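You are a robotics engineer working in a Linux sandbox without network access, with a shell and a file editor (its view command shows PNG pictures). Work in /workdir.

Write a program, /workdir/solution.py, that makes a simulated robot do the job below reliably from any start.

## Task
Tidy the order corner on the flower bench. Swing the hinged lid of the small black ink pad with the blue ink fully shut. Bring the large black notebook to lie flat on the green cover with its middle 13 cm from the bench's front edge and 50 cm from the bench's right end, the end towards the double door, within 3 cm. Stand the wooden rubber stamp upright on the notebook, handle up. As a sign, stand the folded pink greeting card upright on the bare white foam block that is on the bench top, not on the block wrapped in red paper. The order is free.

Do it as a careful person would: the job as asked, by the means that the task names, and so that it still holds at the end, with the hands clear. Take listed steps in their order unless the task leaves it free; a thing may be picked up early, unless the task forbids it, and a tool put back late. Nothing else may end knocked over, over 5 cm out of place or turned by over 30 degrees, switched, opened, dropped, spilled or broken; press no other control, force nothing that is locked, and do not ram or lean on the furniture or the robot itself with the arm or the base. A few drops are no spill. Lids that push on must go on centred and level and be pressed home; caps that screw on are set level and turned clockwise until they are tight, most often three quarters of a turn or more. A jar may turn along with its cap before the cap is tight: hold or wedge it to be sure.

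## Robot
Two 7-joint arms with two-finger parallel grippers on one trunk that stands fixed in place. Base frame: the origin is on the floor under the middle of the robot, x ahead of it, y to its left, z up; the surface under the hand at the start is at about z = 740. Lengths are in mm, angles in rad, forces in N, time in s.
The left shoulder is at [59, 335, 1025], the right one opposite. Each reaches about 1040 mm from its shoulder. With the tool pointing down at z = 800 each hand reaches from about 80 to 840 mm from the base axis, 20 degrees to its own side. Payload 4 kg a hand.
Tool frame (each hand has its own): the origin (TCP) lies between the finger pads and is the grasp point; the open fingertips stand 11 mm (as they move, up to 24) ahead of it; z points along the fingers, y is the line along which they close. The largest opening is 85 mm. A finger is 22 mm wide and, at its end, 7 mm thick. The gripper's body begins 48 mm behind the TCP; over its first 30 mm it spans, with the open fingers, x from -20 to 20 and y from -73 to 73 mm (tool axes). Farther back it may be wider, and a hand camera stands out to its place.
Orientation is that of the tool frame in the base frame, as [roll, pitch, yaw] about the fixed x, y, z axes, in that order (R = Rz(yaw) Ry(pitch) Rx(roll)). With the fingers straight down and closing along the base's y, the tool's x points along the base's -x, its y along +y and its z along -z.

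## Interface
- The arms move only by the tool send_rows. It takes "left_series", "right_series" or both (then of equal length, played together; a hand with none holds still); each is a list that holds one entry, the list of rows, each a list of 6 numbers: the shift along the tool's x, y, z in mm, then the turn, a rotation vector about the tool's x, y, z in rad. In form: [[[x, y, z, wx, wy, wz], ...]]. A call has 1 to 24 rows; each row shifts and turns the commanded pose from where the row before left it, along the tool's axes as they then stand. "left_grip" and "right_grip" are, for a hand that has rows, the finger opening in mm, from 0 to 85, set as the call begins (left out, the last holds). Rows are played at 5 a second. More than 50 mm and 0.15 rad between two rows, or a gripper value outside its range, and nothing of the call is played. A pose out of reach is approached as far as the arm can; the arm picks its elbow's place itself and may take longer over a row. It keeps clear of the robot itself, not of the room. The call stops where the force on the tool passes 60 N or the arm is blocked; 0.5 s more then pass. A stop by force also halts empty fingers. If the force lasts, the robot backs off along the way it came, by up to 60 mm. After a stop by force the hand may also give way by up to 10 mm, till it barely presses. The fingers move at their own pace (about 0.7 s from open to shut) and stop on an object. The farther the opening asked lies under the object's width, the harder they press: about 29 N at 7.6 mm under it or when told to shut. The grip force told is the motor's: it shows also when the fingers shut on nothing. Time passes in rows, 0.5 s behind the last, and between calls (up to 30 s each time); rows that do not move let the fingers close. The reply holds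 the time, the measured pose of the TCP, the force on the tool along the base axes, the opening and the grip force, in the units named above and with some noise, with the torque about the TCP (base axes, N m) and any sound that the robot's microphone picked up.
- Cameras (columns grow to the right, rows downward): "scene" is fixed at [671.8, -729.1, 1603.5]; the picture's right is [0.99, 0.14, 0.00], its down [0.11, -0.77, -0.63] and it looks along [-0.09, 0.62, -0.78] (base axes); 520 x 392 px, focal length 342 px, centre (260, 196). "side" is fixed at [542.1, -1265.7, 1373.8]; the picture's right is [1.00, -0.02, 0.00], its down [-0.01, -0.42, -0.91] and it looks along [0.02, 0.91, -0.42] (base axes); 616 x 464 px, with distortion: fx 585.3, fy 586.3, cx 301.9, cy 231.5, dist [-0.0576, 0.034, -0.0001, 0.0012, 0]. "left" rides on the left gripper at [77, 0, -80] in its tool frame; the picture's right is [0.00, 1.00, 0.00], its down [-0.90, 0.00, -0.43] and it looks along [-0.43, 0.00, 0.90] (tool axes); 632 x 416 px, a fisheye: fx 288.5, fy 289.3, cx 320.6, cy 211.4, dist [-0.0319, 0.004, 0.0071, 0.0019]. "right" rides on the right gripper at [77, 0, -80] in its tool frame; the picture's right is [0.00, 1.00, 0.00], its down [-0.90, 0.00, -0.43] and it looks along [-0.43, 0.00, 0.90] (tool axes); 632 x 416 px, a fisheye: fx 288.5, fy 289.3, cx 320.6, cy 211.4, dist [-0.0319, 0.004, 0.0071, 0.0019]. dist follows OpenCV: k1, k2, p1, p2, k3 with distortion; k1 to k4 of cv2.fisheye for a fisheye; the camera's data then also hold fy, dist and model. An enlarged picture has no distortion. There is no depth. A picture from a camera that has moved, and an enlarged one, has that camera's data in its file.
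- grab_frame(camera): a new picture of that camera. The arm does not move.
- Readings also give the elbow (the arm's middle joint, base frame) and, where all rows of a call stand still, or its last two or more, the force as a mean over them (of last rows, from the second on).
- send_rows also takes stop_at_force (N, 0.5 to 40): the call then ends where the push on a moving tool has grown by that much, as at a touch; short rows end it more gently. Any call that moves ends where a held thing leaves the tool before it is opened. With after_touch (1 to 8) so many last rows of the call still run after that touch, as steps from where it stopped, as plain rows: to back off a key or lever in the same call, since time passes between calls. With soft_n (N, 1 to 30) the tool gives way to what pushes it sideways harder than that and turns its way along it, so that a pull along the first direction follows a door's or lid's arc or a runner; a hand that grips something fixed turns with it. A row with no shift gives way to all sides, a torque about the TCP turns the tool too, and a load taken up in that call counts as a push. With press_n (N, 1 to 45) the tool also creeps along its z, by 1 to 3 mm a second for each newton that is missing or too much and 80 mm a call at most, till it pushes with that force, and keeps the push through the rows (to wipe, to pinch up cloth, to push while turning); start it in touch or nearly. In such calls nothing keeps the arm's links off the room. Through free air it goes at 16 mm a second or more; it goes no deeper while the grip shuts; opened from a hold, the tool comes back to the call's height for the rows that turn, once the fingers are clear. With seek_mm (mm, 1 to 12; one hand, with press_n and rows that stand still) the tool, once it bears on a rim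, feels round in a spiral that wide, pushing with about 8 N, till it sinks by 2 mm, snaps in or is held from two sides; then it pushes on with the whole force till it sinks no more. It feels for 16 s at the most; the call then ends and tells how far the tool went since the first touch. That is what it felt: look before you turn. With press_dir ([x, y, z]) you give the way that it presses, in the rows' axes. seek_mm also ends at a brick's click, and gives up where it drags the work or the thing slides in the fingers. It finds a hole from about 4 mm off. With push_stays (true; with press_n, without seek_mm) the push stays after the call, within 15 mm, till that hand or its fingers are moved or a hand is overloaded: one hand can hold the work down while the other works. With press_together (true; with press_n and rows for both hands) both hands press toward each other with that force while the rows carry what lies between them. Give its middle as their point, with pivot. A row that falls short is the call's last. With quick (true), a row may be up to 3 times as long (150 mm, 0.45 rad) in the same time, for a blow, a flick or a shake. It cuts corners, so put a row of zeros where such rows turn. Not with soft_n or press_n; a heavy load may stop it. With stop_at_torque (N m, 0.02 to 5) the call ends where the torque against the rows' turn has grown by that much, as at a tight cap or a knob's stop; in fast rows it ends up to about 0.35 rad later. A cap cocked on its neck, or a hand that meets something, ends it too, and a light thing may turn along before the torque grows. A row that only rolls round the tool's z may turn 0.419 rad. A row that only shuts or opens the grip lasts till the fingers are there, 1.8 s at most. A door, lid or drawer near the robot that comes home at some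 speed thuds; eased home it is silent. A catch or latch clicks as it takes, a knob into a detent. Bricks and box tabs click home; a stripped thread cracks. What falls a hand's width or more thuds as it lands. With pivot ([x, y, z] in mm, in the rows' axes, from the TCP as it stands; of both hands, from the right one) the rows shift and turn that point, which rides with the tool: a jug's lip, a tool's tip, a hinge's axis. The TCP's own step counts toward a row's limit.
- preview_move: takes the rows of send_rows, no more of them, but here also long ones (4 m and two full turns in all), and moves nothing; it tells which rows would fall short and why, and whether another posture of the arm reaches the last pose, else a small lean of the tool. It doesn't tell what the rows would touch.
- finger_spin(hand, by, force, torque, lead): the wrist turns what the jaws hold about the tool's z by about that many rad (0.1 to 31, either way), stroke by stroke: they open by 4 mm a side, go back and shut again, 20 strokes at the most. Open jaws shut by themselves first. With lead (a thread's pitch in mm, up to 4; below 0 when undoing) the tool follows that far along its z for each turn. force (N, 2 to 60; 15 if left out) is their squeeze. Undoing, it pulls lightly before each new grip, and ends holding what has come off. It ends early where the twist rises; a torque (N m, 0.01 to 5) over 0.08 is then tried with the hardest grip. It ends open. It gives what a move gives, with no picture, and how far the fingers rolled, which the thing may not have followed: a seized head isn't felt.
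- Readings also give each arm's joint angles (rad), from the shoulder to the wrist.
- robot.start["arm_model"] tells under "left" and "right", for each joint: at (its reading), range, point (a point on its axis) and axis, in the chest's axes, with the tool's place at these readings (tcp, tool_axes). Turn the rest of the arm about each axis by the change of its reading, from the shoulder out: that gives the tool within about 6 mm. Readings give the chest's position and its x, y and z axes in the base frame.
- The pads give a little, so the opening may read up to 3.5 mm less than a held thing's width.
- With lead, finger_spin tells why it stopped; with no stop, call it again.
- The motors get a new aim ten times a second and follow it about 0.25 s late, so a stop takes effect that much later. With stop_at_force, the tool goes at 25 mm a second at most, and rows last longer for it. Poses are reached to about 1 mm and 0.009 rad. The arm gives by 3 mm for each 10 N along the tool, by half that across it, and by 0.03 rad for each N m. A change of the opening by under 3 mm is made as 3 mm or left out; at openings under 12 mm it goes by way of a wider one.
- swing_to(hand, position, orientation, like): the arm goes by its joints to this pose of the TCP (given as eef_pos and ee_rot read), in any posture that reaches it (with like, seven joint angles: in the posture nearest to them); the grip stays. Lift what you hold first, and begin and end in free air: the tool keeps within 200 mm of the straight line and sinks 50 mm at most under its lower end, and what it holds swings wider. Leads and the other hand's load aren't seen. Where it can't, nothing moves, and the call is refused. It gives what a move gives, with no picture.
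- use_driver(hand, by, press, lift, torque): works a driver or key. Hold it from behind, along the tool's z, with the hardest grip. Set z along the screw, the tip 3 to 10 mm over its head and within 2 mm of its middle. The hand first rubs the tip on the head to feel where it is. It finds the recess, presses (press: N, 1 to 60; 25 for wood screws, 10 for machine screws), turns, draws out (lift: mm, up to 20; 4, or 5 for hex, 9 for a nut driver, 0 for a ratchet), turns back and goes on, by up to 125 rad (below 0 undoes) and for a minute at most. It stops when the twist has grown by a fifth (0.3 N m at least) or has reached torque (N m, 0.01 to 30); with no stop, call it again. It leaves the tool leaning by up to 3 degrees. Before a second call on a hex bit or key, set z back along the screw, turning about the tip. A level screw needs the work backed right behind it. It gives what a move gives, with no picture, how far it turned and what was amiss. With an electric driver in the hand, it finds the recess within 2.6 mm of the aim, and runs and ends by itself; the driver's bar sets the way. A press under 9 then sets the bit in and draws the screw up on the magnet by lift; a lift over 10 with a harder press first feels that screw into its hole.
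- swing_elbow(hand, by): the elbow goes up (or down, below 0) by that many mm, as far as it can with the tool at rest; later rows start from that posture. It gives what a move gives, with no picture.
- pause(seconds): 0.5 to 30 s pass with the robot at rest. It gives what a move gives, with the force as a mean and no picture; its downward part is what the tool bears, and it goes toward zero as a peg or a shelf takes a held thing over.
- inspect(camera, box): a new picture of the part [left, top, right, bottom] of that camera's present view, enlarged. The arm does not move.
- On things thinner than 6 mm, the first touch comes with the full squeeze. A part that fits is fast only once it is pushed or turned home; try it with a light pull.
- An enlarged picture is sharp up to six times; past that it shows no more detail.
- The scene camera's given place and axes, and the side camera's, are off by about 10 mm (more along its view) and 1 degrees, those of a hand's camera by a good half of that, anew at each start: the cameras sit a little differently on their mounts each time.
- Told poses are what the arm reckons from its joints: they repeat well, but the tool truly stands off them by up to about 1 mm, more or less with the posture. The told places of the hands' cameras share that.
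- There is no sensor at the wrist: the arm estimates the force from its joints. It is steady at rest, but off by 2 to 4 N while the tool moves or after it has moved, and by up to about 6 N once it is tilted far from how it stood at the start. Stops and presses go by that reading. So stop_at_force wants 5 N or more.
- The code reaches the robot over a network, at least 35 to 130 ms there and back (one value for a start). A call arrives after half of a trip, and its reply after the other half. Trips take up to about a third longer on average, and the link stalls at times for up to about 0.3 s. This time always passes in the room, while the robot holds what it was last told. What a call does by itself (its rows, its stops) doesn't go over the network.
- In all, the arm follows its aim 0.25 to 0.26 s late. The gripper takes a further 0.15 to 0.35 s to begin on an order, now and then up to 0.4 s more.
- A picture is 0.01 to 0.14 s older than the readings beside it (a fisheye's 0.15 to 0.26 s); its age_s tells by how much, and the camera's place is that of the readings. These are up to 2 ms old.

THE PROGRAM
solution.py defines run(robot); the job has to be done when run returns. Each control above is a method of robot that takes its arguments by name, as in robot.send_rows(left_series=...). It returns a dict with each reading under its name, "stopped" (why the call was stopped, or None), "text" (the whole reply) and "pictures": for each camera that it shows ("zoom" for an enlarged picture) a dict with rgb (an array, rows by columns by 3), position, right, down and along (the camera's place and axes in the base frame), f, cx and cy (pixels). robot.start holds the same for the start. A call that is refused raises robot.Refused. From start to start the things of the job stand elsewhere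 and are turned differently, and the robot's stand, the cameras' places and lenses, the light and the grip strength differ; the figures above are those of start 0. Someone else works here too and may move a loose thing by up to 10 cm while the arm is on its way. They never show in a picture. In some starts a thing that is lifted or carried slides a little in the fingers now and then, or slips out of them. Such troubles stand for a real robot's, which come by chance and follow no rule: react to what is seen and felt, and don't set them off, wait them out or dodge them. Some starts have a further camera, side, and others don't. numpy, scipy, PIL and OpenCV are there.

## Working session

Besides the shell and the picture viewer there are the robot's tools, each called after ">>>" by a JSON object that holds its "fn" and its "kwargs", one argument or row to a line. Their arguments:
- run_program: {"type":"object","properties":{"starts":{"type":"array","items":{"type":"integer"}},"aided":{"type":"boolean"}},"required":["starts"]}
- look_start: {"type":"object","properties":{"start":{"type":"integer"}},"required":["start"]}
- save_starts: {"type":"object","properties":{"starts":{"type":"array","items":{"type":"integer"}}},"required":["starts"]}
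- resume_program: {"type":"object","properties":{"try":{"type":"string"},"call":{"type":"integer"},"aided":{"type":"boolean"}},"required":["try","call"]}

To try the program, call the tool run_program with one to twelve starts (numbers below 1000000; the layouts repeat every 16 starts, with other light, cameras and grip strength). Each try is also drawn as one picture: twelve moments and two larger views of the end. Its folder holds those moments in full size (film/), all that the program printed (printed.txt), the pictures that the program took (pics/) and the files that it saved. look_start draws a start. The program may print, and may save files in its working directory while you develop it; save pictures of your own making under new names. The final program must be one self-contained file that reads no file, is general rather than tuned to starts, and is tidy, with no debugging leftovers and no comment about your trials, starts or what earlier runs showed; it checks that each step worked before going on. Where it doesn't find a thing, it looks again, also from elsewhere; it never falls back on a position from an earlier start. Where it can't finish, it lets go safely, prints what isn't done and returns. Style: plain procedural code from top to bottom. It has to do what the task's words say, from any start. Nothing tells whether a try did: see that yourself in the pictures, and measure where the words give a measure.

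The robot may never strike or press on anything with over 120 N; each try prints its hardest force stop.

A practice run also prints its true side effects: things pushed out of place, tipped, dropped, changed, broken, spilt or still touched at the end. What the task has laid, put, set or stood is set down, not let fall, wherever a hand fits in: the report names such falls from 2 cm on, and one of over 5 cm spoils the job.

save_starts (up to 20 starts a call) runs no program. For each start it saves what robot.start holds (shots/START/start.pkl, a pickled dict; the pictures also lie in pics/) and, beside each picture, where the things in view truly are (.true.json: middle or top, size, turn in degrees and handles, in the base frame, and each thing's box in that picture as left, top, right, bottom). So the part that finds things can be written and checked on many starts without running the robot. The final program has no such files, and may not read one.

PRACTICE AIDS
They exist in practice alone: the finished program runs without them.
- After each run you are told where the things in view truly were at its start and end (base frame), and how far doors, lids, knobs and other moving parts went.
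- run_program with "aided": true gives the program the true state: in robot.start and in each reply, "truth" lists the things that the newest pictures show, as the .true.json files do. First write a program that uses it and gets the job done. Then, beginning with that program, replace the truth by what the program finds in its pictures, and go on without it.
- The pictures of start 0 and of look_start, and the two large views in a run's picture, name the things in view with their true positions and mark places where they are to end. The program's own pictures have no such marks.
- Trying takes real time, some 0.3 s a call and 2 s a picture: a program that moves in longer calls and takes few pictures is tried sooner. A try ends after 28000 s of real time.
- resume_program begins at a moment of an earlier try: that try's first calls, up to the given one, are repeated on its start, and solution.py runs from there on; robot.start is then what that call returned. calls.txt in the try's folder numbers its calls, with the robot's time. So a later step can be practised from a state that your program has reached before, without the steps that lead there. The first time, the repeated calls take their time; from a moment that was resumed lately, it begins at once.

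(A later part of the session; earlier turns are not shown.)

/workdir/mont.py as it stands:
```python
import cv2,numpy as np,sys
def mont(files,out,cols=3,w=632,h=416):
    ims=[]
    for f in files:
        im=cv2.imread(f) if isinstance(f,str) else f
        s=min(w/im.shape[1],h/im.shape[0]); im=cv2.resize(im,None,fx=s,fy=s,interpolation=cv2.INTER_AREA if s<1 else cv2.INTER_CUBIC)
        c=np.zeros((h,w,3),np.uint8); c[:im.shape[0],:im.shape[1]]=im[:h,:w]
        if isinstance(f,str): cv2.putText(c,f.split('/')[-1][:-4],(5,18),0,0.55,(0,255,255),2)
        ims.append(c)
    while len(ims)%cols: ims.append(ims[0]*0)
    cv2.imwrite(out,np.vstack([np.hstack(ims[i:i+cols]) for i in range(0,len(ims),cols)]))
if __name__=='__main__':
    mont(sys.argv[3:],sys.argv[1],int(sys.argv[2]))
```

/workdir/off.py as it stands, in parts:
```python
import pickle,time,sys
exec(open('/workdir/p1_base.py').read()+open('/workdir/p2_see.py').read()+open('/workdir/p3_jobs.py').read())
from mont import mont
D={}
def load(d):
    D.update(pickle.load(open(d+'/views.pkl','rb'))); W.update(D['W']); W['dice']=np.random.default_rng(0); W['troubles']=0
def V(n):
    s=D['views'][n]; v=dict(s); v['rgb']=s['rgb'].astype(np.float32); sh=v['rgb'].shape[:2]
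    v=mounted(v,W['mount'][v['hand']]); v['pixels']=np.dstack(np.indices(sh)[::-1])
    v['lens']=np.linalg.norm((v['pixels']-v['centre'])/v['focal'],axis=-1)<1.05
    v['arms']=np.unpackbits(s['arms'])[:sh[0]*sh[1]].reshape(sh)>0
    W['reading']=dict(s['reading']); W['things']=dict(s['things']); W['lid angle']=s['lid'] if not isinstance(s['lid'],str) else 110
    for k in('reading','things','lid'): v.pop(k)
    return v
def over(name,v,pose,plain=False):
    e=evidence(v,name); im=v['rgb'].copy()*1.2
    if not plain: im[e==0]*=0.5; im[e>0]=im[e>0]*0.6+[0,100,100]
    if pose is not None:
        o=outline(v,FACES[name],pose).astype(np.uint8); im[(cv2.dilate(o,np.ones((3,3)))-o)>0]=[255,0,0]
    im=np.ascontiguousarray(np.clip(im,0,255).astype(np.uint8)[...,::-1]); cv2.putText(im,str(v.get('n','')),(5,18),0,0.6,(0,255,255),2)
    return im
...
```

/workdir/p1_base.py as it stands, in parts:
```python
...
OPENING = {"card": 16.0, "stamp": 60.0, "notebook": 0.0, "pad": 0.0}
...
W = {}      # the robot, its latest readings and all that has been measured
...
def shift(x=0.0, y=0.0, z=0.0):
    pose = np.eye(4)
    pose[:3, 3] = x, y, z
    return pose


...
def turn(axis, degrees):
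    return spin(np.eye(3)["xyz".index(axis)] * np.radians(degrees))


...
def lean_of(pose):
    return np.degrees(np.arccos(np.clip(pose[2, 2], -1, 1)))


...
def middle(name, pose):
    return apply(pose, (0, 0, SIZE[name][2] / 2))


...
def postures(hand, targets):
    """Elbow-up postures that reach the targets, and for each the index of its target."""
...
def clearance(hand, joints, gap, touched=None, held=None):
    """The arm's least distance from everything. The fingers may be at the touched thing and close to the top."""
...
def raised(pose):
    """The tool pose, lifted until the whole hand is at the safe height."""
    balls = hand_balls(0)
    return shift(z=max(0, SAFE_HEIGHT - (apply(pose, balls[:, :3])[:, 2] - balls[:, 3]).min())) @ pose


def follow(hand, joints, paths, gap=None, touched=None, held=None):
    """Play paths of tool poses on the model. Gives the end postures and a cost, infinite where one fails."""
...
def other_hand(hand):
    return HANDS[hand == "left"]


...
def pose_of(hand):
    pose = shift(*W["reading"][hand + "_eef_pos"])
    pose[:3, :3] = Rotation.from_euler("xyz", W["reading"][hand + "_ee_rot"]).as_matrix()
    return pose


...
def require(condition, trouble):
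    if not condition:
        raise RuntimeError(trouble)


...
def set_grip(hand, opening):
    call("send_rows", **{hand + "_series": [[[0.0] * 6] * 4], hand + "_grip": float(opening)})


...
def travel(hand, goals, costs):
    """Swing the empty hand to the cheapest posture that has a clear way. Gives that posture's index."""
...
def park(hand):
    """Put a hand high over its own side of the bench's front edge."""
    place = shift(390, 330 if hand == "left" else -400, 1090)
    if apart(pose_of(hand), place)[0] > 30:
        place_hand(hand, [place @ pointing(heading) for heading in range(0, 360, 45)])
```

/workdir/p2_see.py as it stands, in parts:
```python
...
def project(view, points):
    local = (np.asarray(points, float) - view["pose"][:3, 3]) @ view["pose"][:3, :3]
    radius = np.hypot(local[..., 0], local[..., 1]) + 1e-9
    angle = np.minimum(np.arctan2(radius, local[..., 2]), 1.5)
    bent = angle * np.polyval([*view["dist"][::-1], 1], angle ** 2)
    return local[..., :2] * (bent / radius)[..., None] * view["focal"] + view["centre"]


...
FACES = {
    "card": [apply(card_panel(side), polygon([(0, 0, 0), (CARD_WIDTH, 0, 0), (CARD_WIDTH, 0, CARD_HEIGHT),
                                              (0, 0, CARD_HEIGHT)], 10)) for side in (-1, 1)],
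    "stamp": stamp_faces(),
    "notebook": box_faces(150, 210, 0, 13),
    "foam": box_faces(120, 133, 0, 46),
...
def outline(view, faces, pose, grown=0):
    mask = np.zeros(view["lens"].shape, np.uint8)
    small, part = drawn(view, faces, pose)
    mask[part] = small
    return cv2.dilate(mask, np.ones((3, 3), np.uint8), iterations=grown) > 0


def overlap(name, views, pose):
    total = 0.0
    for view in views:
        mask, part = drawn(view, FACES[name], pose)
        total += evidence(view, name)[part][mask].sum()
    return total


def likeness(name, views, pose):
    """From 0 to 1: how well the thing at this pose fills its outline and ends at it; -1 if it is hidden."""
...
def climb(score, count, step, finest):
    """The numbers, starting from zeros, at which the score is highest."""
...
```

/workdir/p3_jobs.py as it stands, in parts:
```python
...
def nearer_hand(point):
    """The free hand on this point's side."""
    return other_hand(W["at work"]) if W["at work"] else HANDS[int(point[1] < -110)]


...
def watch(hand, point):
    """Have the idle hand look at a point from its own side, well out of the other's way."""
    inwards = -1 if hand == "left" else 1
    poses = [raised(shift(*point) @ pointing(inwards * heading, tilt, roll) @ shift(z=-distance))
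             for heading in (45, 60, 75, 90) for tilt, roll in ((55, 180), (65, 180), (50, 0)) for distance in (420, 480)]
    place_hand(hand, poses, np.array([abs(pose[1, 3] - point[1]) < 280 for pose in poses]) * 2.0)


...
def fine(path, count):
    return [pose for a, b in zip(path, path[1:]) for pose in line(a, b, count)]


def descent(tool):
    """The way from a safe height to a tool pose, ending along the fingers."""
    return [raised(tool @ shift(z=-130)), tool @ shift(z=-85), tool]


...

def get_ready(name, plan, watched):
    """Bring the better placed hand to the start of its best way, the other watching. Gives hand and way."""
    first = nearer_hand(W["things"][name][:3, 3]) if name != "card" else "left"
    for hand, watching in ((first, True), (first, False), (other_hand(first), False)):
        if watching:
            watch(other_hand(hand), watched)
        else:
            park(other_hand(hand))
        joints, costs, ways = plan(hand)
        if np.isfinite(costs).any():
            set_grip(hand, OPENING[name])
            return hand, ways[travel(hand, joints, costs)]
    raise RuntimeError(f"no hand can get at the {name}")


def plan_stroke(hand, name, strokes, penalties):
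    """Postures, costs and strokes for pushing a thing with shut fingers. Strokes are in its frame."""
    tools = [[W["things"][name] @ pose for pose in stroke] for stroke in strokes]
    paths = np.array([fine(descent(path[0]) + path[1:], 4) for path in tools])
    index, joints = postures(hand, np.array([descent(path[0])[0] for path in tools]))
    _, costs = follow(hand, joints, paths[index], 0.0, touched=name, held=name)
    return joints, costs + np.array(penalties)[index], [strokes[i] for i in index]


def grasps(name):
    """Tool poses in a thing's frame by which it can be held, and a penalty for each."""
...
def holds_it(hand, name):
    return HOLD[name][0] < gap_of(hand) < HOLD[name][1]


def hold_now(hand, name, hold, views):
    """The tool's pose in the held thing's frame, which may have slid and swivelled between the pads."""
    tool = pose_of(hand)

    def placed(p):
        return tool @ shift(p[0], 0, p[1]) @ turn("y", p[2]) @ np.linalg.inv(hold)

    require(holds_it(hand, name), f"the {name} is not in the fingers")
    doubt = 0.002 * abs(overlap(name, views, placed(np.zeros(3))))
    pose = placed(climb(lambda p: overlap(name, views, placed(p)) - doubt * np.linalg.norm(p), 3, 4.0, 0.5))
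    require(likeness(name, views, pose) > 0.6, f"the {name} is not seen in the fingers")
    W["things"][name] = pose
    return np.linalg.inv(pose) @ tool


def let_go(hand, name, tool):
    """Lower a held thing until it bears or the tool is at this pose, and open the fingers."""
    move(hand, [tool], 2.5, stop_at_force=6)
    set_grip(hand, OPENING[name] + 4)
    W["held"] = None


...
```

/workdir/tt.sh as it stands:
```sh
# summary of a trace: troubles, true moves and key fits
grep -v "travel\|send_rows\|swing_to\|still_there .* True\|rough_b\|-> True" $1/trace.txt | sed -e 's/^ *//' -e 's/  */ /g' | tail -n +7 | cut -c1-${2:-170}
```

```bash
cd /workdir; for s in 4 5 8 9 10; do echo == $s; grep "hold_now\|get_ready card\|TROUBLE\|measure_b" runs/008_start$s/trace.txt | sed -e 's/^ *//' -e 's/  */ /g' | cut -c1-130; done; grep -h "still_there" runs/008_start*/trace.txt | python3 -c "
import sys,re,collections
d=collections.defaultdict(list)
for l in sys.stdin:
    m=re.search(r'still_there (\w+) \[(.*?)\] (\w+) \[(.*?)\]',l)
    d[m[1],m[3],len(m[4].split(','))].append([float(x) for x in m[4].split(',')])
for k,v in d.items(): print(k,len(v),sorted(v,key=min)[:6])
"; grep "detect card\|plan_tr\|still_there card" runs/008_start6/trace.txt | head -5
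```

```text
== 4
49.9 #29 measure_bench (383.3 -530.7 740.0 h0 l0) 0.02 
132.9 #66 get_ready card left hold [ 28. 23. 124.] z [-0.41 -0.12 -0.91] x [-0.87 -0.25 0.42] heading -176 [1.9s]
147.6 #84 hold_now card [29, 30] 0.89 (433.9 345.5 772.6 h-106 l0) slid [-1. 0. -2.] 0.0deg 
151.2 #87 hold_now card [31, 32] 0.98 (567.7 325.0 745.7 h-128 l1) slid [-12. 0. 23.5] 0.5deg 
156.2 #90 hold_now card [33, 34] 0.99 (715.6 299.9 798.9 h-152 l1) slid [1. 0. 2.5] 1.0deg 
160.8 #93 hold_now card [35, 36] 0.99 (868.4 276.8 803.0 h-176 l1) slid [ 0.5 0. -1.5] 1.0deg 
260.6 #159 hold_now stamp [54, 55] 0.96 (606.2 -402.9 767.1 h17 l0) slid [-0. -0. 0.5] 0.5deg 
264.1 #162 hold_now stamp [56, 57] 0.97 (577.6 -285.5 774.8 h21 l0) slid [-0. -0. -0.] 0.0deg 
268.7 #165 hold_now stamp [58, 59] 0.97 (545.7 -156.5 775.1 h25 l1) slid [ 0.5 0. -0.5] 0.5deg 
273.4 #168 hold_now stamp [60, 61] 0.97 (515.1 -27.1 768.4 h28 l0) slid [ 0.5 -0. -0.5] 0.0deg 
== 5
48.0 #28 measure_bench (382.7 -482.2 740.0 h0 l0) 0.16 
133.7 #65 get_ready card left hold [ 28. 23. 124.] z [-0.41 -0.12 -0.91] x [-0.87 -0.25 0.42] heading -178 [1.6s]
149.0 #83 hold_now card [29, 30] 0.96 (506.3 576.4 773.4 h-108 l0) slid [ 0.5 -0. -2.5] 0.0deg 
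152.5 #86 hold_now card [31, 32] 0.96 (618.3 497.8 771.9 h-130 l0) slid [ 0. 0. -0.5] 0.5deg 
157.2 #89 hold_now card [33, 34] 0.99 (740.5 410.1 771.6 h-153 l0) slid [-1. -0. 0.] 0.0deg 
162.4 #92 hold_now card [35, 36] 0.99 (864.7 323.9 800.1 h-178 l0) slid [-0. 0. 1.5] 0.5deg 
207.6 #122 !!!! TROUBLE the notebook is not where it was like 0.99
304.5 #182 hold_now stamp [61, 62] 0.97 (435.2 -192.9 766.8 h69 l1) slid [-0. -0. 1.] 0.5deg 
307.7 #185 hold_now stamp [63, 64] 0.97 (474.9 -87.8 768.1 h75 l0) slid [ 0. 0. -0.5] 0.0deg 
312.5 #188 hold_now stamp [65, 66] 0.97 (513.4 16.4 767.4 h81 l0) slid [-0.5 0. 0.5] 0.0deg 
== 8
50.6 #30 measure_bench (381.0 -580.5 740.0 h-0 l0) -0.03 
144.1 #69 get_ready card left hold [ 28. 23. 124.] z [-0.41 -0.12 -0.91] x [-0.87 -0.25 0.42] heading 128 
158.6 #87 hold_now card [29, 30] 0.95 (482.9 378.7 777.8 h119 l1) slid [-1. 0. -7.] 1.0deg 
162.0 #90 hold_now card [31, 32] 0.96 (600.6 330.6 772.0 h121 l0) slid [-0.5 -0. -0.5] 0.5deg 
166.8 #93 hold_now card [33, 34] 0.99 (731.4 275.4 800.0 h124 l0) slid [-0. 0. 0.5] 0.0deg 
171.4 #96 hold_now card [35, 36] 0.98 (863.9 219.4 800.6 h128 l1) slid [ 0. -0. 0.5] 0.5deg 
273.9 #164 hold_now stamp [54, 55] 0.95 (434.9 -260.3 767.7 h70 l0) slid [-0. 0. 0.5] 0.5deg 
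277.0 #167 hold_now stamp [56, 57] 0.95 (472.9 -171.7 768.2 h75 l1) slid [ 1. -0. 0.] 1.0deg 
281.7 #170 hold_now stamp [58, 59] 0.96 (511.7 -80.9 768.2 h82 l1) slid [-0. 0. -0.] 0.5deg 
== 9
50.4 #29 measure_bench (332.4 -529.4 740.0 h0 l0) 0.12 
147.6 #68 get_ready card left hold [ 28. 23. 124.] z [-0.41 -0.12 -0.91] x [-0.87 -0.25 0.42] heading 140 
162.7 #86 hold_now card [29, 30] 0.90 (510.8 501.1 775.2 h130 l0) slid [ 0.5 0. -4. ] 0.0deg 
166.3 #89 hold_now card [31, 32] 0.91 (605.4 429.8 770.7 h133 l0) slid [-0.5 0. -0.5] 0.0deg 
171.1 #92 hold_now card [33, 34] 0.90 (708.9 352.0 801.5 h137 l0) slid [-0. -0. 0.5] 0.0deg 
175.8 #95 hold_now card [35, 36] 0.96 (810.9 273.9 797.4 h140 l2) slid [0.5 0. 2.5] 2.5deg 
278.5 #163 hold_now stamp [54, 55] 0.96 (376.5 -395.0 765.9 h99 l1) slid [-0. 0. 1.5] 1.0deg 
282.1 #166 hold_now stamp [56, 57] 0.95 (403.7 -281.1 767.9 h95 l1) slid [ 0. -0. 0.5] 0.0deg 
286.9 #169 hold_now stamp [58, 59] 0.92 (434.3 -157.3 766.1 h92 l1) slid [ 2. -0. 1.5] 0.5deg 
291.6 #172 hold_now stamp [60, 61] 0.91 (463.8 -30.8 770.0 h89 l2) slid [ 1. 0. -2.] 2.0deg 
== 10
48.7 #29 measure_bench (383.3 -528.8 740.0 h0 l0) 0.12 
140.0 #67 get_ready card left hold [ 28. 23. 124.] z [-0.41 -0.12 -0.91] x [-0.87 -0.25 0.42] heading 141 
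154.8 #85 hold_now card [29, 30] 0.96 (572.5 468.2 776.3 h132 l2) slid [-0.5 0. -5. ] 1.5deg 
158.1 #88 hold_now card [31, 32] 0.98 (661.7 407.6 771.0 h134 l0) slid [-0.5 0. 0.5] 1.0deg 
163.0 #91 hold_now card [33, 34] 0.92 (764.1 339.5 799.8 h138 l1) slid [-1. 0. 1.] 1.0deg 
167.6 #94 hold_now card [35, 36] 0.97 (861.3 270.5 801.8 h140 l0) slid [-0. -0. -1.5] 0.0deg 
267.5 #162 hold_now stamp [54, 55] 0.90 (425.5 -210.8 767.6 h-160 l0) slid [-0.5 -0. -0.5] 0.0deg 
270.6 #165 hold_now stamp [56, 57] 0.91 (469.3 -118.8 767.3 h-153 l1) slid [0.5 0. 0.5] 0.5deg 
275.2 #168 hold_now stamp [58, 59] 0.94 (513.6 -27.1 769.2 h-145 l1) slid [ 1. 0. -1.] 1.5deg 
('pad', 'True', 1) 48 [[0.88], [0.91], [0.92], [0.93], [0.93], [0.95]]
('foam', 'True', 1) 30 [[0.98], [0.98], [0.98], [0.99], [0.99], [0.99]]
('card', 'True', 1) 30 [[0.98], [0.98], [0.98], [0.98], [0.99], [0.99]]
('card', 'True', 2) 25 [[0.97, 0.81], [0.9, 1.0], [0.93, 1.0], [0.95, 0.96], [0.99, 0.95], [0.96, 1.0]]
('foam', 'True', 2) 5 [[1.0, 0.97], [0.99, 1.0], [1.0, 1.0], [1.0, 1.0], [1.0, 1.0]]
('notebook', 'True', 1) 71 [[0.86], [0.93], [0.93], [0.94], [0.94], [0.94]]
('stamp', 'True', 1) 56 [[0.92], [0.92], [0.93], [0.93], [0.93], [0.94]]
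('notebook', 'True', 2) 6 [[0.96, 0.96], [0.99, 0.98], [0.98, 0.98], [0.99, 0.98], [0.99, 0.99], [0.99, 0.99]]
('notebook', 'False', 1) 2 [[0.23], [0.25]]
('pad', 'False', 1) 1 [[0.64]]
  50.6 #30 detect card [6, 7, 8, 9] rests1 1.00 (676.7 451.2 740.0 h125 l0) 
 120.0 #62 still_there card [18] True [1.0] (675.7 452.2 740.0 h126 l0) 
 126.4 #64 plan_transfer left card 0 ways 
 132.3 #67 plan_transfer left card 0 ways 
 136.2 #69 plan_transfer right card 0 ways 
```

```bash
cd /workdir; n=$(grep -n "get_ready card" runs/008_start8/trace.txt | head -1 | cut -d: -f1); sed -n "$n,+36p" runs/008_start8/trace.txt | grep -v "travel" | sed -e 's/^ *//' -e 's/  */ /g' | cut -c1-130; cat > t1.py <<'EOF'
from off import *
load('runs/008_start6'); v=V(18); W['reading']['right_joint angles']=D['views'][0]['reading']['right_joint angles']
start=W['things']['card']; gap=16; hand='left'
holds, pen = map(np.array, zip(*grasps('card')))
for h,p in zip(holds,pen):
    d=descent(start@h); i,j=postures(hand,d[0][None]); 
    c0=follow(hand,j,np.array([fine(d,3)])[i])[1] if len(i) else []
    g,c1=follow(hand,j,np.array([fine(d,3)])[i],gap,touched='card') if len(i) else (None,[])
    T=start@h
    print(T[:3,3].round(),T[:3,2].round(2),'camx',T[2,0].round(1),'post',len(i),'ik',np.isfinite(c0).sum(),'clear',np.isfinite(c1).sum(), clearance(hand,g,gap,'card').round() if len(i) else '')
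EOF
python3 t1.py
```

```text
144.1 #69 get_ready card left hold [ 28. 23. 124.] z [-0.41 -0.12 -0.91] x [-0.87 -0.25 0.42] heading 128 
144.1 #71 still_there card [19, 20] True [0.97, 0.81] (484.4 377.9 740.0 h119 l0) 
147.3 #72 send_rows left 12 {'stop_at_force': 8} [425.5, 417.5, 940.4] F [-2.5, 0.9, 0.8] gap 15.9 
147.3 #74 still_there card [21, 22] True [0.93, 1.0] (484.4 378.4 740.0 h119 l0) 
149.7 #75 send_rows left 8 {'stop_at_force': 8} [434.5, 409.0, 913.5] F [-2.0, 0.5, 1.9] gap 15.9 
149.7 #77 still_there card [23, 24] True [0.98, 1.0] (483.4 379.4 740.0 h119 l0) 
152.0 #78 send_rows left 8 {'stop_at_force': 8} [441.6, 401.8, 889.3] F [-0.5, 2.8, 0.9] gap 15.9 
152.0 #80 still_there card [25, 26] True [0.96, 1.0] (483.9 378.9 740.0 h119 l0) 
154.4 #81 send_rows left 8 {'stop_at_force': 8} [450.5, 393.4, 863.9] F [-0.5, 1.0, 0.0] gap 15.6 
154.4 #83 still_there card [27, 28] True [0.9, 1.0] (483.9 377.9 740.0 h119 l0) 
156.4 #84 send_rows left 4 {'left_grip': 0.0} [450.5, 393.4, 863.9] F [-0.5, 1.1, 0.1] gap 1.2 
158.6 #85 TRUE card [468.0, 383.0, 845.0, 103.0, 0.0] 
158.6 #85 send_rows left 8 {} [450.6, 393.0, 895.1] F [0.3, 1.1, -0.1] gap 1.2 
158.6 #87 hold_now card [29, 30] 0.95 (482.9 378.7 777.8 h119 l1) slid [-1. 0. -7.] 1.0deg 
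162.0 #88 TRUE card [586.0, 332.0, 840.0, 105.0, 0.0] 
162.0 #88 send_rows left 13 {} [569.0, 341.5, 889.5] F [-0.4, 0.9, 0.3] gap 1.2 
162.0 #90 hold_now card [31, 32] 0.96 (600.6 330.6 772.0 h121 l0) slid [-0.5 -0. -0.5] 0.5deg 
166.8 #91 TRUE card [718.0, 277.0, 868.0, 108.0, 1.0] 
166.8 #91 send_rows left 20 {} [699.9, 284.9, 918.1] F [0.1, 0.7, 0.9] gap 1.2 
166.8 #93 hold_now card [33, 34] 0.99 (731.4 275.4 800.0 h124 l0) slid [-0. 0. 0.5] 0.0deg 
171.4 #94 TRUE card [849.0, 221.0, 869.0, 112.0, 1.0] 
171.4 #94 send_rows left 19 {} [831.0, 228.3, 918.9] F [-1.6, 2.4, 0.6] gap 1.2 
171.4 #96 hold_now card [35, 36] 0.98 (863.9 219.4 800.6 h128 l1) slid [ 0. -0. 0.5] 0.5deg 
171.4 #96 still_there foam [35, 36] True [1.0, 1.0] (859.9 225.3 740.0 h127 l0) 
172.9 #97 TRUE card [848.0, 223.0, 864.0, 112.0, 1.0] 
172.9 #97 send_rows left 3 {} [830.2, 229.9, 914.5] F [-2.4, 1.2, 0.9] gap 1.2 
175.1 #98 TRUE card [849.0, 222.0, 854.0, 112.0, 1.0] 
175.1 #98 TRUE foam [860.0, 226.0, 759.0, -54.0, 0.0] 
175.1 #98 send_rows left 8 {'stop_at_force': 6} [830.7, 229.5, 903.3] F [-0.3, 3.0, 3.6] gap 1.2 
176.8 #99 TRUE card [849.0, 223.0, 860.0, 112.0, 0.0] 
176.8 #99 TRUE foam [860.0, 226.0, 763.0, -54.0, 0.0] 
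176.8 #99 send_rows left 4 {'left_grip': 20.0} [830.6, 230.3, 901.1] F [-1.6, 2.1, 0.0] gap 20.1 
179.6 #100 send_rows left 11 {} [804.6, 249.7, 974.9] F [-1.1, 2.6, 0.2] gap 20.1 
180.7 #101 send_rows left 3 {} [804.9, 249.8, 973.7] F [-0.5, 1.6, 0.5] gap 20.1 
180.7 #101 attempt stand_card -> False [3.1s]
185.4 #105 still_there foam [37] True [0.98] (861.4 223.8 740.0 h127 l0) 
[679. 487. 864.] [ 0.14 -0.4  -0.91] camx -0.4 post 6 ik 6 clear 0 [-39. -39. -56. -39. -39. -39.]
[679. 487. 861.] [ 0.19 -0.54 -0.82] camx -0.6 post 7 ik 7 clear 0 [-83. -92. -83. -83. -83. -83. -83.]
[679. 487. 858.] [ 0.23 -0.67 -0.71] camx -0.7 post 6 ik 6 clear 0 [-122. -122. -122. -122. -122. -122.]
[678. 489. 854.] [ 0.28 -0.82 -0.5 ] camx -0.9 post 5 ik 5 clear 0 [-170. -170. -170. -170. -171.]
[678. 491. 848.] [ 0.32 -0.91 -0.26] camx -1.0 post 0 ik 0 clear 0 
[678. 491. 843.] [ 0.33 -0.94  0.  ] camx -1.0 post 0 ik 0 clear 0 
[678. 489. 881.] [-0.14  0.4  -0.91] camx -0.4 post 1 ik 1 clear 1 [27.]
[678. 491. 883.] [-0.19  0.54 -0.82] camx -0.6 post 0 ik 0 clear 0 
[679. 487. 864.] [ 0.14 -0.4  -0.91] camx 0.4 post 6 ik 6 clear 0 [-39. -53. -41. -39. -39. -39.]
[679. 487. 861.] [ 0.19 -0.54 -0.82] camx 0.6 post 7 ik 7 clear 0 [-83. -91. -83. -83. -83. -83. -83.]
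[679. 487. 858.] [ 0.23 -0.67 -0.71] camx 0.7 post 6 ik 6 clear 0 [-122. -122. -122. -122. -122. -122.]
[678. 489. 854.] [ 0.28 -0.82 -0.5 ] camx 0.9 post 6 ik 6 clear 0 [-170. -170. -170. -170. -171. -171.]
[678. 491. 848.] [ 0.32 -0.91 -0.26] camx 1.0 post 0 ik 0 clear 0 
[678. 491. 843.] [ 0.33 -0.94  0.  ] camx 1.0 post 0 ik 0 clear 0 
[678. 489. 881.] [-0.14  0.4  -0.91] camx 0.4 post 1 ik 1 clear 1 [29.]
[678. 491. 883.] [-0.19  0.54 -0.82] camx 0.6 post 0 ik 0 clear 0 
[642. 461. 864.] [ 0.33 -0.26 -0.91] camx -0.4 post 8 ik 8 clear 0 [-10.  14.  14.  14.   3.  14.  14.  14.]
[642. 461. 861.] [ 0.45 -0.36 -0.82] camx -0.6 post 7 ik 7 clear 0 [ -50.  -38. -112.   -1.   -1.   -1.   -1.]
[642. 461. 858.] [ 0.55 -0.44 -0.71] camx -0.7 post 8 ik 8 clear 0 [-100. -153. -132. -112.  -27.  -27.  -27.  -27.]
[640. 463. 854.] [ 0.67 -0.54 -0.5 ] camx -0.9 post 7 ik 7 clear 0 [-158.  -87.  -59.  -78.  -67.  -59.  -59.]
[639. 464. 848.] [ 0.75 -0.61 -0.26] camx -1.0 post 6 ik 6 clear 0 [-133. -132.  -79. -121.  -80.  -80.]
[639. 464. 843.] [ 0.78 -0.63  0.  ] camx -1.0 post 5 ik 5 clear 0 [-159. -107.  -99. -135.  -86.]
[640. 463. 881.] [-0.33  0.26 -0.91] camx -0.4 post 0 ik 0 clear 0 
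[639. 464. 883.] [-0.45  0.36 -0.82] camx -0.6 post 0 ik 0 clear 0 
[642. 461. 864.] [ 0.33 -0.26 -0.91] camx 0.4 post 7 ik 7 clear 0 [-12.  14.  14.  14.  14.  14.  14.]
[642. 461. 861.] [ 0.45 -0.36 -0.82] camx 0.6 post 8 ik 8 clear 0 [ -41.  -52.  -17. -108.   -1.   -1.   -1.   -1.]
[642. 461. 858.] [ 0.55 -0.44 -0.71] camx 0.7 post 8 ik 8 clear 0 [-102. -125. -153. -116.  -27.  -27.  -27.  -27.]
[640. 463. 854.] [ 0.67 -0.54 -0.5 ] camx 0.9 post 7 ik 7 clear 0 [-166.  -84.  -59.  -81.  -69.  -59.  -59.]
[639. 464. 848.] [ 0.75 -0.61 -0.26] camx 1.0 post 5 ik 5 clear 0 [-137.  -79. -118.  -80.  -80.]
[639. 464. 843.] [ 0.78 -0.63  0.  ] camx 1.0 post 5 ik 5 clear 0 [-161. -111.  -99. -132.  -86.]
[640. 463. 881.] [-0.33  0.26 -0.91] camx 0.4 post 0 ik 0 clear 0 
[639. 464. 883.] [-0.45  0.36 -0.82] camx 0.6 post 0 ik 0 clear 0 
```

```bash
cd /workdir; cat > t1.py <<'EOF'
from off import *
load('runs/008_start8'); ims=[]
V(28); rel=np.linalg.inv(pose_of('left'))@D['views'][29]['things']['card']
for n in (27,35,36):
    v=V(n); P=pose_of('left')@rel
    im=over('card',v,P,True); u,w=project(v,middle('card',P)).astype(int); r=110 if v['hand']=='left' else 60; u=np.clip(u,int(1.5*r),632-int(1.5*r)); w=np.clip(w,r,416-r)
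    ims.append(im[w-r:w+r,u-int(1.5*r):u+int(1.5*r)]); ims.append(over('card',v,P)[w-r:w+r,u-int(1.5*r):u+int(1.5*r)])
    print(n,[[int(overlap('card',[v],shift(z=dz)@P)) for dz in (-6,-3,0,3,6,9)]])
mont(ims[::2]+ims[1::2],'v/a.png',3)
EOF
python3 t1.py
```

```text
27 [[8903, 9731, 10400, 9792, 8787, 7743]]
35 [[5788, 6238, 5947, 5494, 5060, 4639]]
36 [[3356, 3501, 3584, 3524, 3390, 3270]]
```

View /workdir/v/a.png

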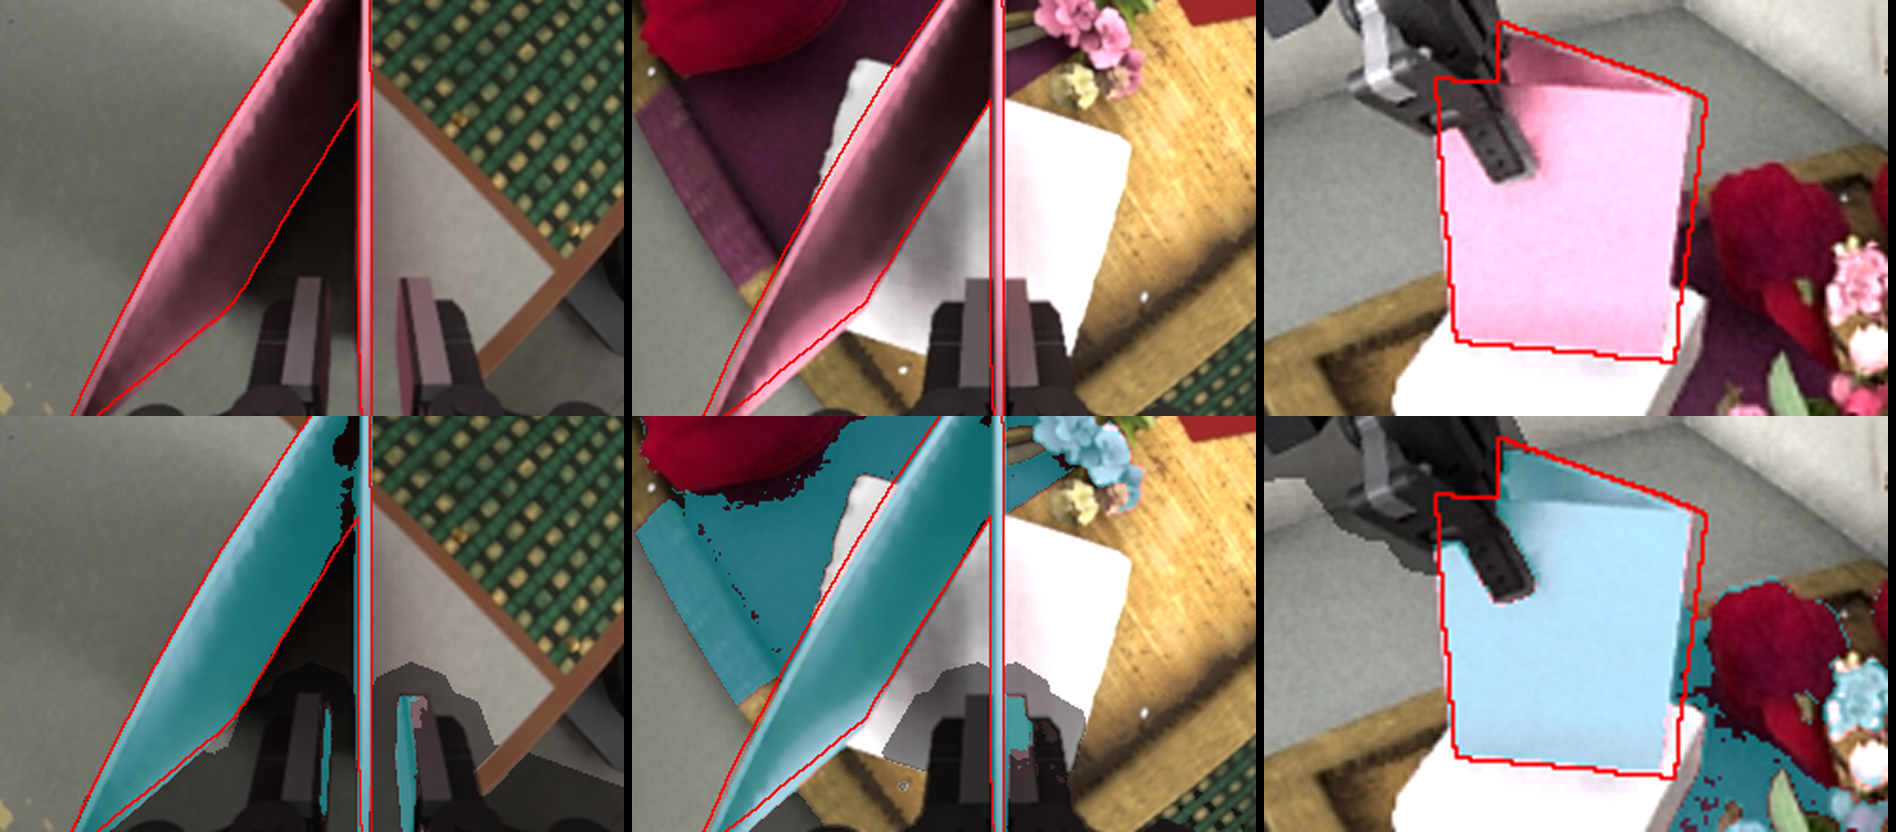

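```bash
cd /workdir; cat > t1.py <<'EOF'
from off import *
import re
def held(name,hand,hold,views,mode):
    tool=pose_of(hand)
    def placed(p):
        q=np.r_[p,0,0]
        return tool @ shift(q[0], q[3]/3, q[1]) @ turn("y", q[2]) @ turn("z",q[4]/2) @ np.linalg.inv(hold)
    n=mode[0]
    if mode[1]:
        w=[1/max(300,outline(v,FACES[name],placed(np.zeros(3))).sum())**mode[1] for v in views]
    else: w=[1,1]
    sc=lambda P:sum(k*overlap(name,[v],P) for k,v in zip(w,views))
    doubt=0.002*abs(sc(placed(np.zeros(3))))
    return placed(climb(lambda p: sc(placed(p))-doubt*np.linalg.norm(p),n,4.0,0.5))
for d in ('008_start4','008_start5','008_start8','008_start9','008_start10'):
    load('runs/'+d); L=open('runs/'+d+'/trace.txt').read().split('\n'); ev=[]
    for l in L:
        m=re.search(r'TRUE card \[(.*?)\]',l)
        if m: tz=float(m[1].split(',')[2])-74
        m=re.search(r'hold_now card \[(\d+), (\d+)\]',l)
        if m: ev.append((int(m[1]),tz))
    for mode in ((3,0),(4,0),(4,1),(5,1)):
        V(ev[0][0]-1); hold=np.linalg.inv(D['views'][ev[0][0]]['things']['card'])@pose_of('left'); out=[]; t0=time.time()
        for n,tz in ev:
            vs=[V(n),V(n+1)]; P=held('card','left',hold,vs,mode); hold=np.linalg.inv(P)@pose_of('left'); out.append('%5.1f/%.1f'%(P[2,3]-tz,lean_of(P)))
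        print(d,mode,*out,'%.1fs'%(time.time()-t0))
EOF
python3 t1.py
```

```text
008_start4 (3, 0)   1.7/0.1   5.3/0.7   5.0/0.7   6.2/1.1 0.6s
008_start4 (4, 0)   3.0/0.1   3.9/0.3   4.6/0.3   5.6/1.6 0.7s
008_start4 (4, 1)   2.7/0.5   4.3/0.3   3.7/0.7   3.0/1.1 0.7s
008_start4 (5, 1)   2.7/0.5   7.3/0.4   5.3/0.7   4.9/1.1 0.9s
008_start5 (3, 0)   1.7/0.8   2.9/0.4   0.5/0.4   1.1/0.4 0.6s
008_start5 (4, 0)   2.0/0.6   2.6/0.4   1.9/0.4   1.8/0.4 0.7s
008_start5 (4, 1)   0.9/0.6   0.6/0.4   0.6/0.5   1.0/1.0 0.6s
008_start5 (5, 1)   0.8/0.4   0.5/0.2   0.2/0.2   1.0/0.9 0.8s
008_start8 (3, 0)   6.8/1.0   6.0/0.3   6.0/0.0   5.6/0.7 0.5s
008_start8 (4, 0)   6.8/1.0   6.9/0.3   5.6/0.5   5.4/0.7 0.6s
008_start8 (4, 1)   4.4/0.5   4.1/0.3   3.9/0.5   3.0/0.3 0.6s
008_start8 (5, 1)   4.4/0.5   4.1/0.3   4.3/0.5   3.5/0.2 0.7s
008_start9 (3, 0)   5.5/0.5   4.6/0.5   4.2/0.1   2.4/2.3 0.6s
008_start9 (4, 0)   4.7/0.5   4.2/0.5   4.5/0.5   2.4/2.3 0.6s
008_start9 (4, 1)   4.7/0.5   3.7/0.1   3.7/0.1   2.0/2.3 0.7s
008_start9 (5, 1)   2.7/0.3   1.3/0.6   1.2/0.1   0.3/2.3 0.8s
008_start10 (3, 0)   7.6/1.0   4.5/0.6   2.1/1.2   2.1/0.6 0.5s
008_start10 (4, 0)   7.2/1.0   6.4/0.1   3.1/0.7   0.9/0.6 0.6s
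008_start10 (4, 1)   0.4/0.0   3.0/0.1   2.6/0.7   0.9/0.6 0.6s
008_start10 (5, 1)   1.1/0.6   0.9/0.3   0.9/0.1   0.7/0.6 0.8s
```

```bash
cd /workdir; python3 - <<'EOF'
s=open('p3_jobs.py').read()
a=s.index('def hold_now'); b=s.index('def let_go')
s=s[:a]+'''def hold_now(hand, name, hold, views):
    """The tool's pose in the held thing's frame, which may have slid and swivelled between the pads."""
    require(holds_it(hand, name), f"the {name} is not in the fingers")
    tool = pose_of(hand)
    areas = [max(300, outline(view, FACES[name], tool @ np.linalg.inv(hold)).sum()) for view in views]

    def placed(p):
        return tool @ shift(p[0], p[1] / 3, p[2]) @ turn("y", p[3]) @ turn("z", p[4] / 2) @ np.linalg.inv(hold)

    def score(p):
        return sum(overlap(name, [view], placed(p)) / area for view, area in zip(views, areas)) - np.linalg.norm(p) / 350

    pose = placed(climb(score, 5, 4.0, 0.5))
    require(likeness(name, views, pose) > 0.6, f"the {name} is not seen in the fingers")
    W["things"][name] = pose
    return np.linalg.inv(pose) @ tool


'''+s[b:]
s=s.replace("return [raised(tool @ shift(z=-130)), tool @ shift(z=-85), tool]","return [raised(shift(z=40) @ tool @ shift(z=-85)), tool @ shift(z=-85), tool]")
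a=s.index('def get_ready'); b=s.index('def plan_stroke')
s=s[:a]+'''def get_ready(name, plan, watched):
    """Bring a hand to the start of its best way, the other watching. Gives hand and way, or None and None."""
    first = "left" if name == "card" else nearer_hand(W["things"][name][:3, 3])
    for hand in (first, other_hand(first)):
        if not np.isfinite(plan(hand, alone=True)[1]).any():
            continue
        for step_aside in (lambda: watch(other_hand(hand), watched), lambda: park(other_hand(hand))):
            step_aside()
            joints, costs, ways = plan(hand)
            if np.isfinite(costs).any():
                set_grip(hand, OPENING[name])
                return hand, ways[travel(hand, joints, costs)]
    return None, None


'''+s[b:]
open('p3_jobs.py','w').write(s)
EOF
grep -n "plan_stroke\|plan_transfer\|get_ready" p3_jobs.py
```

```text
173:def get_ready(name, plan, watched):
188:def plan_stroke(hand, name, strokes, penalties):
229:def plan_transfer(hand, name, place):
287:    hand, (hold, heading) = get_ready(name, lambda side: plan_transfer(side, name, place), place)
338:    hand, stroke = get_ready("pad", lambda side: plan_stroke(side, "pad", strokes, (0, 1.5, 2, 2)), pad[:3, 3])
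387:    hand, stroke = get_ready("notebook", lambda side: plan_stroke(side, "notebook", strokes, np.zeros(12)), asked)
```

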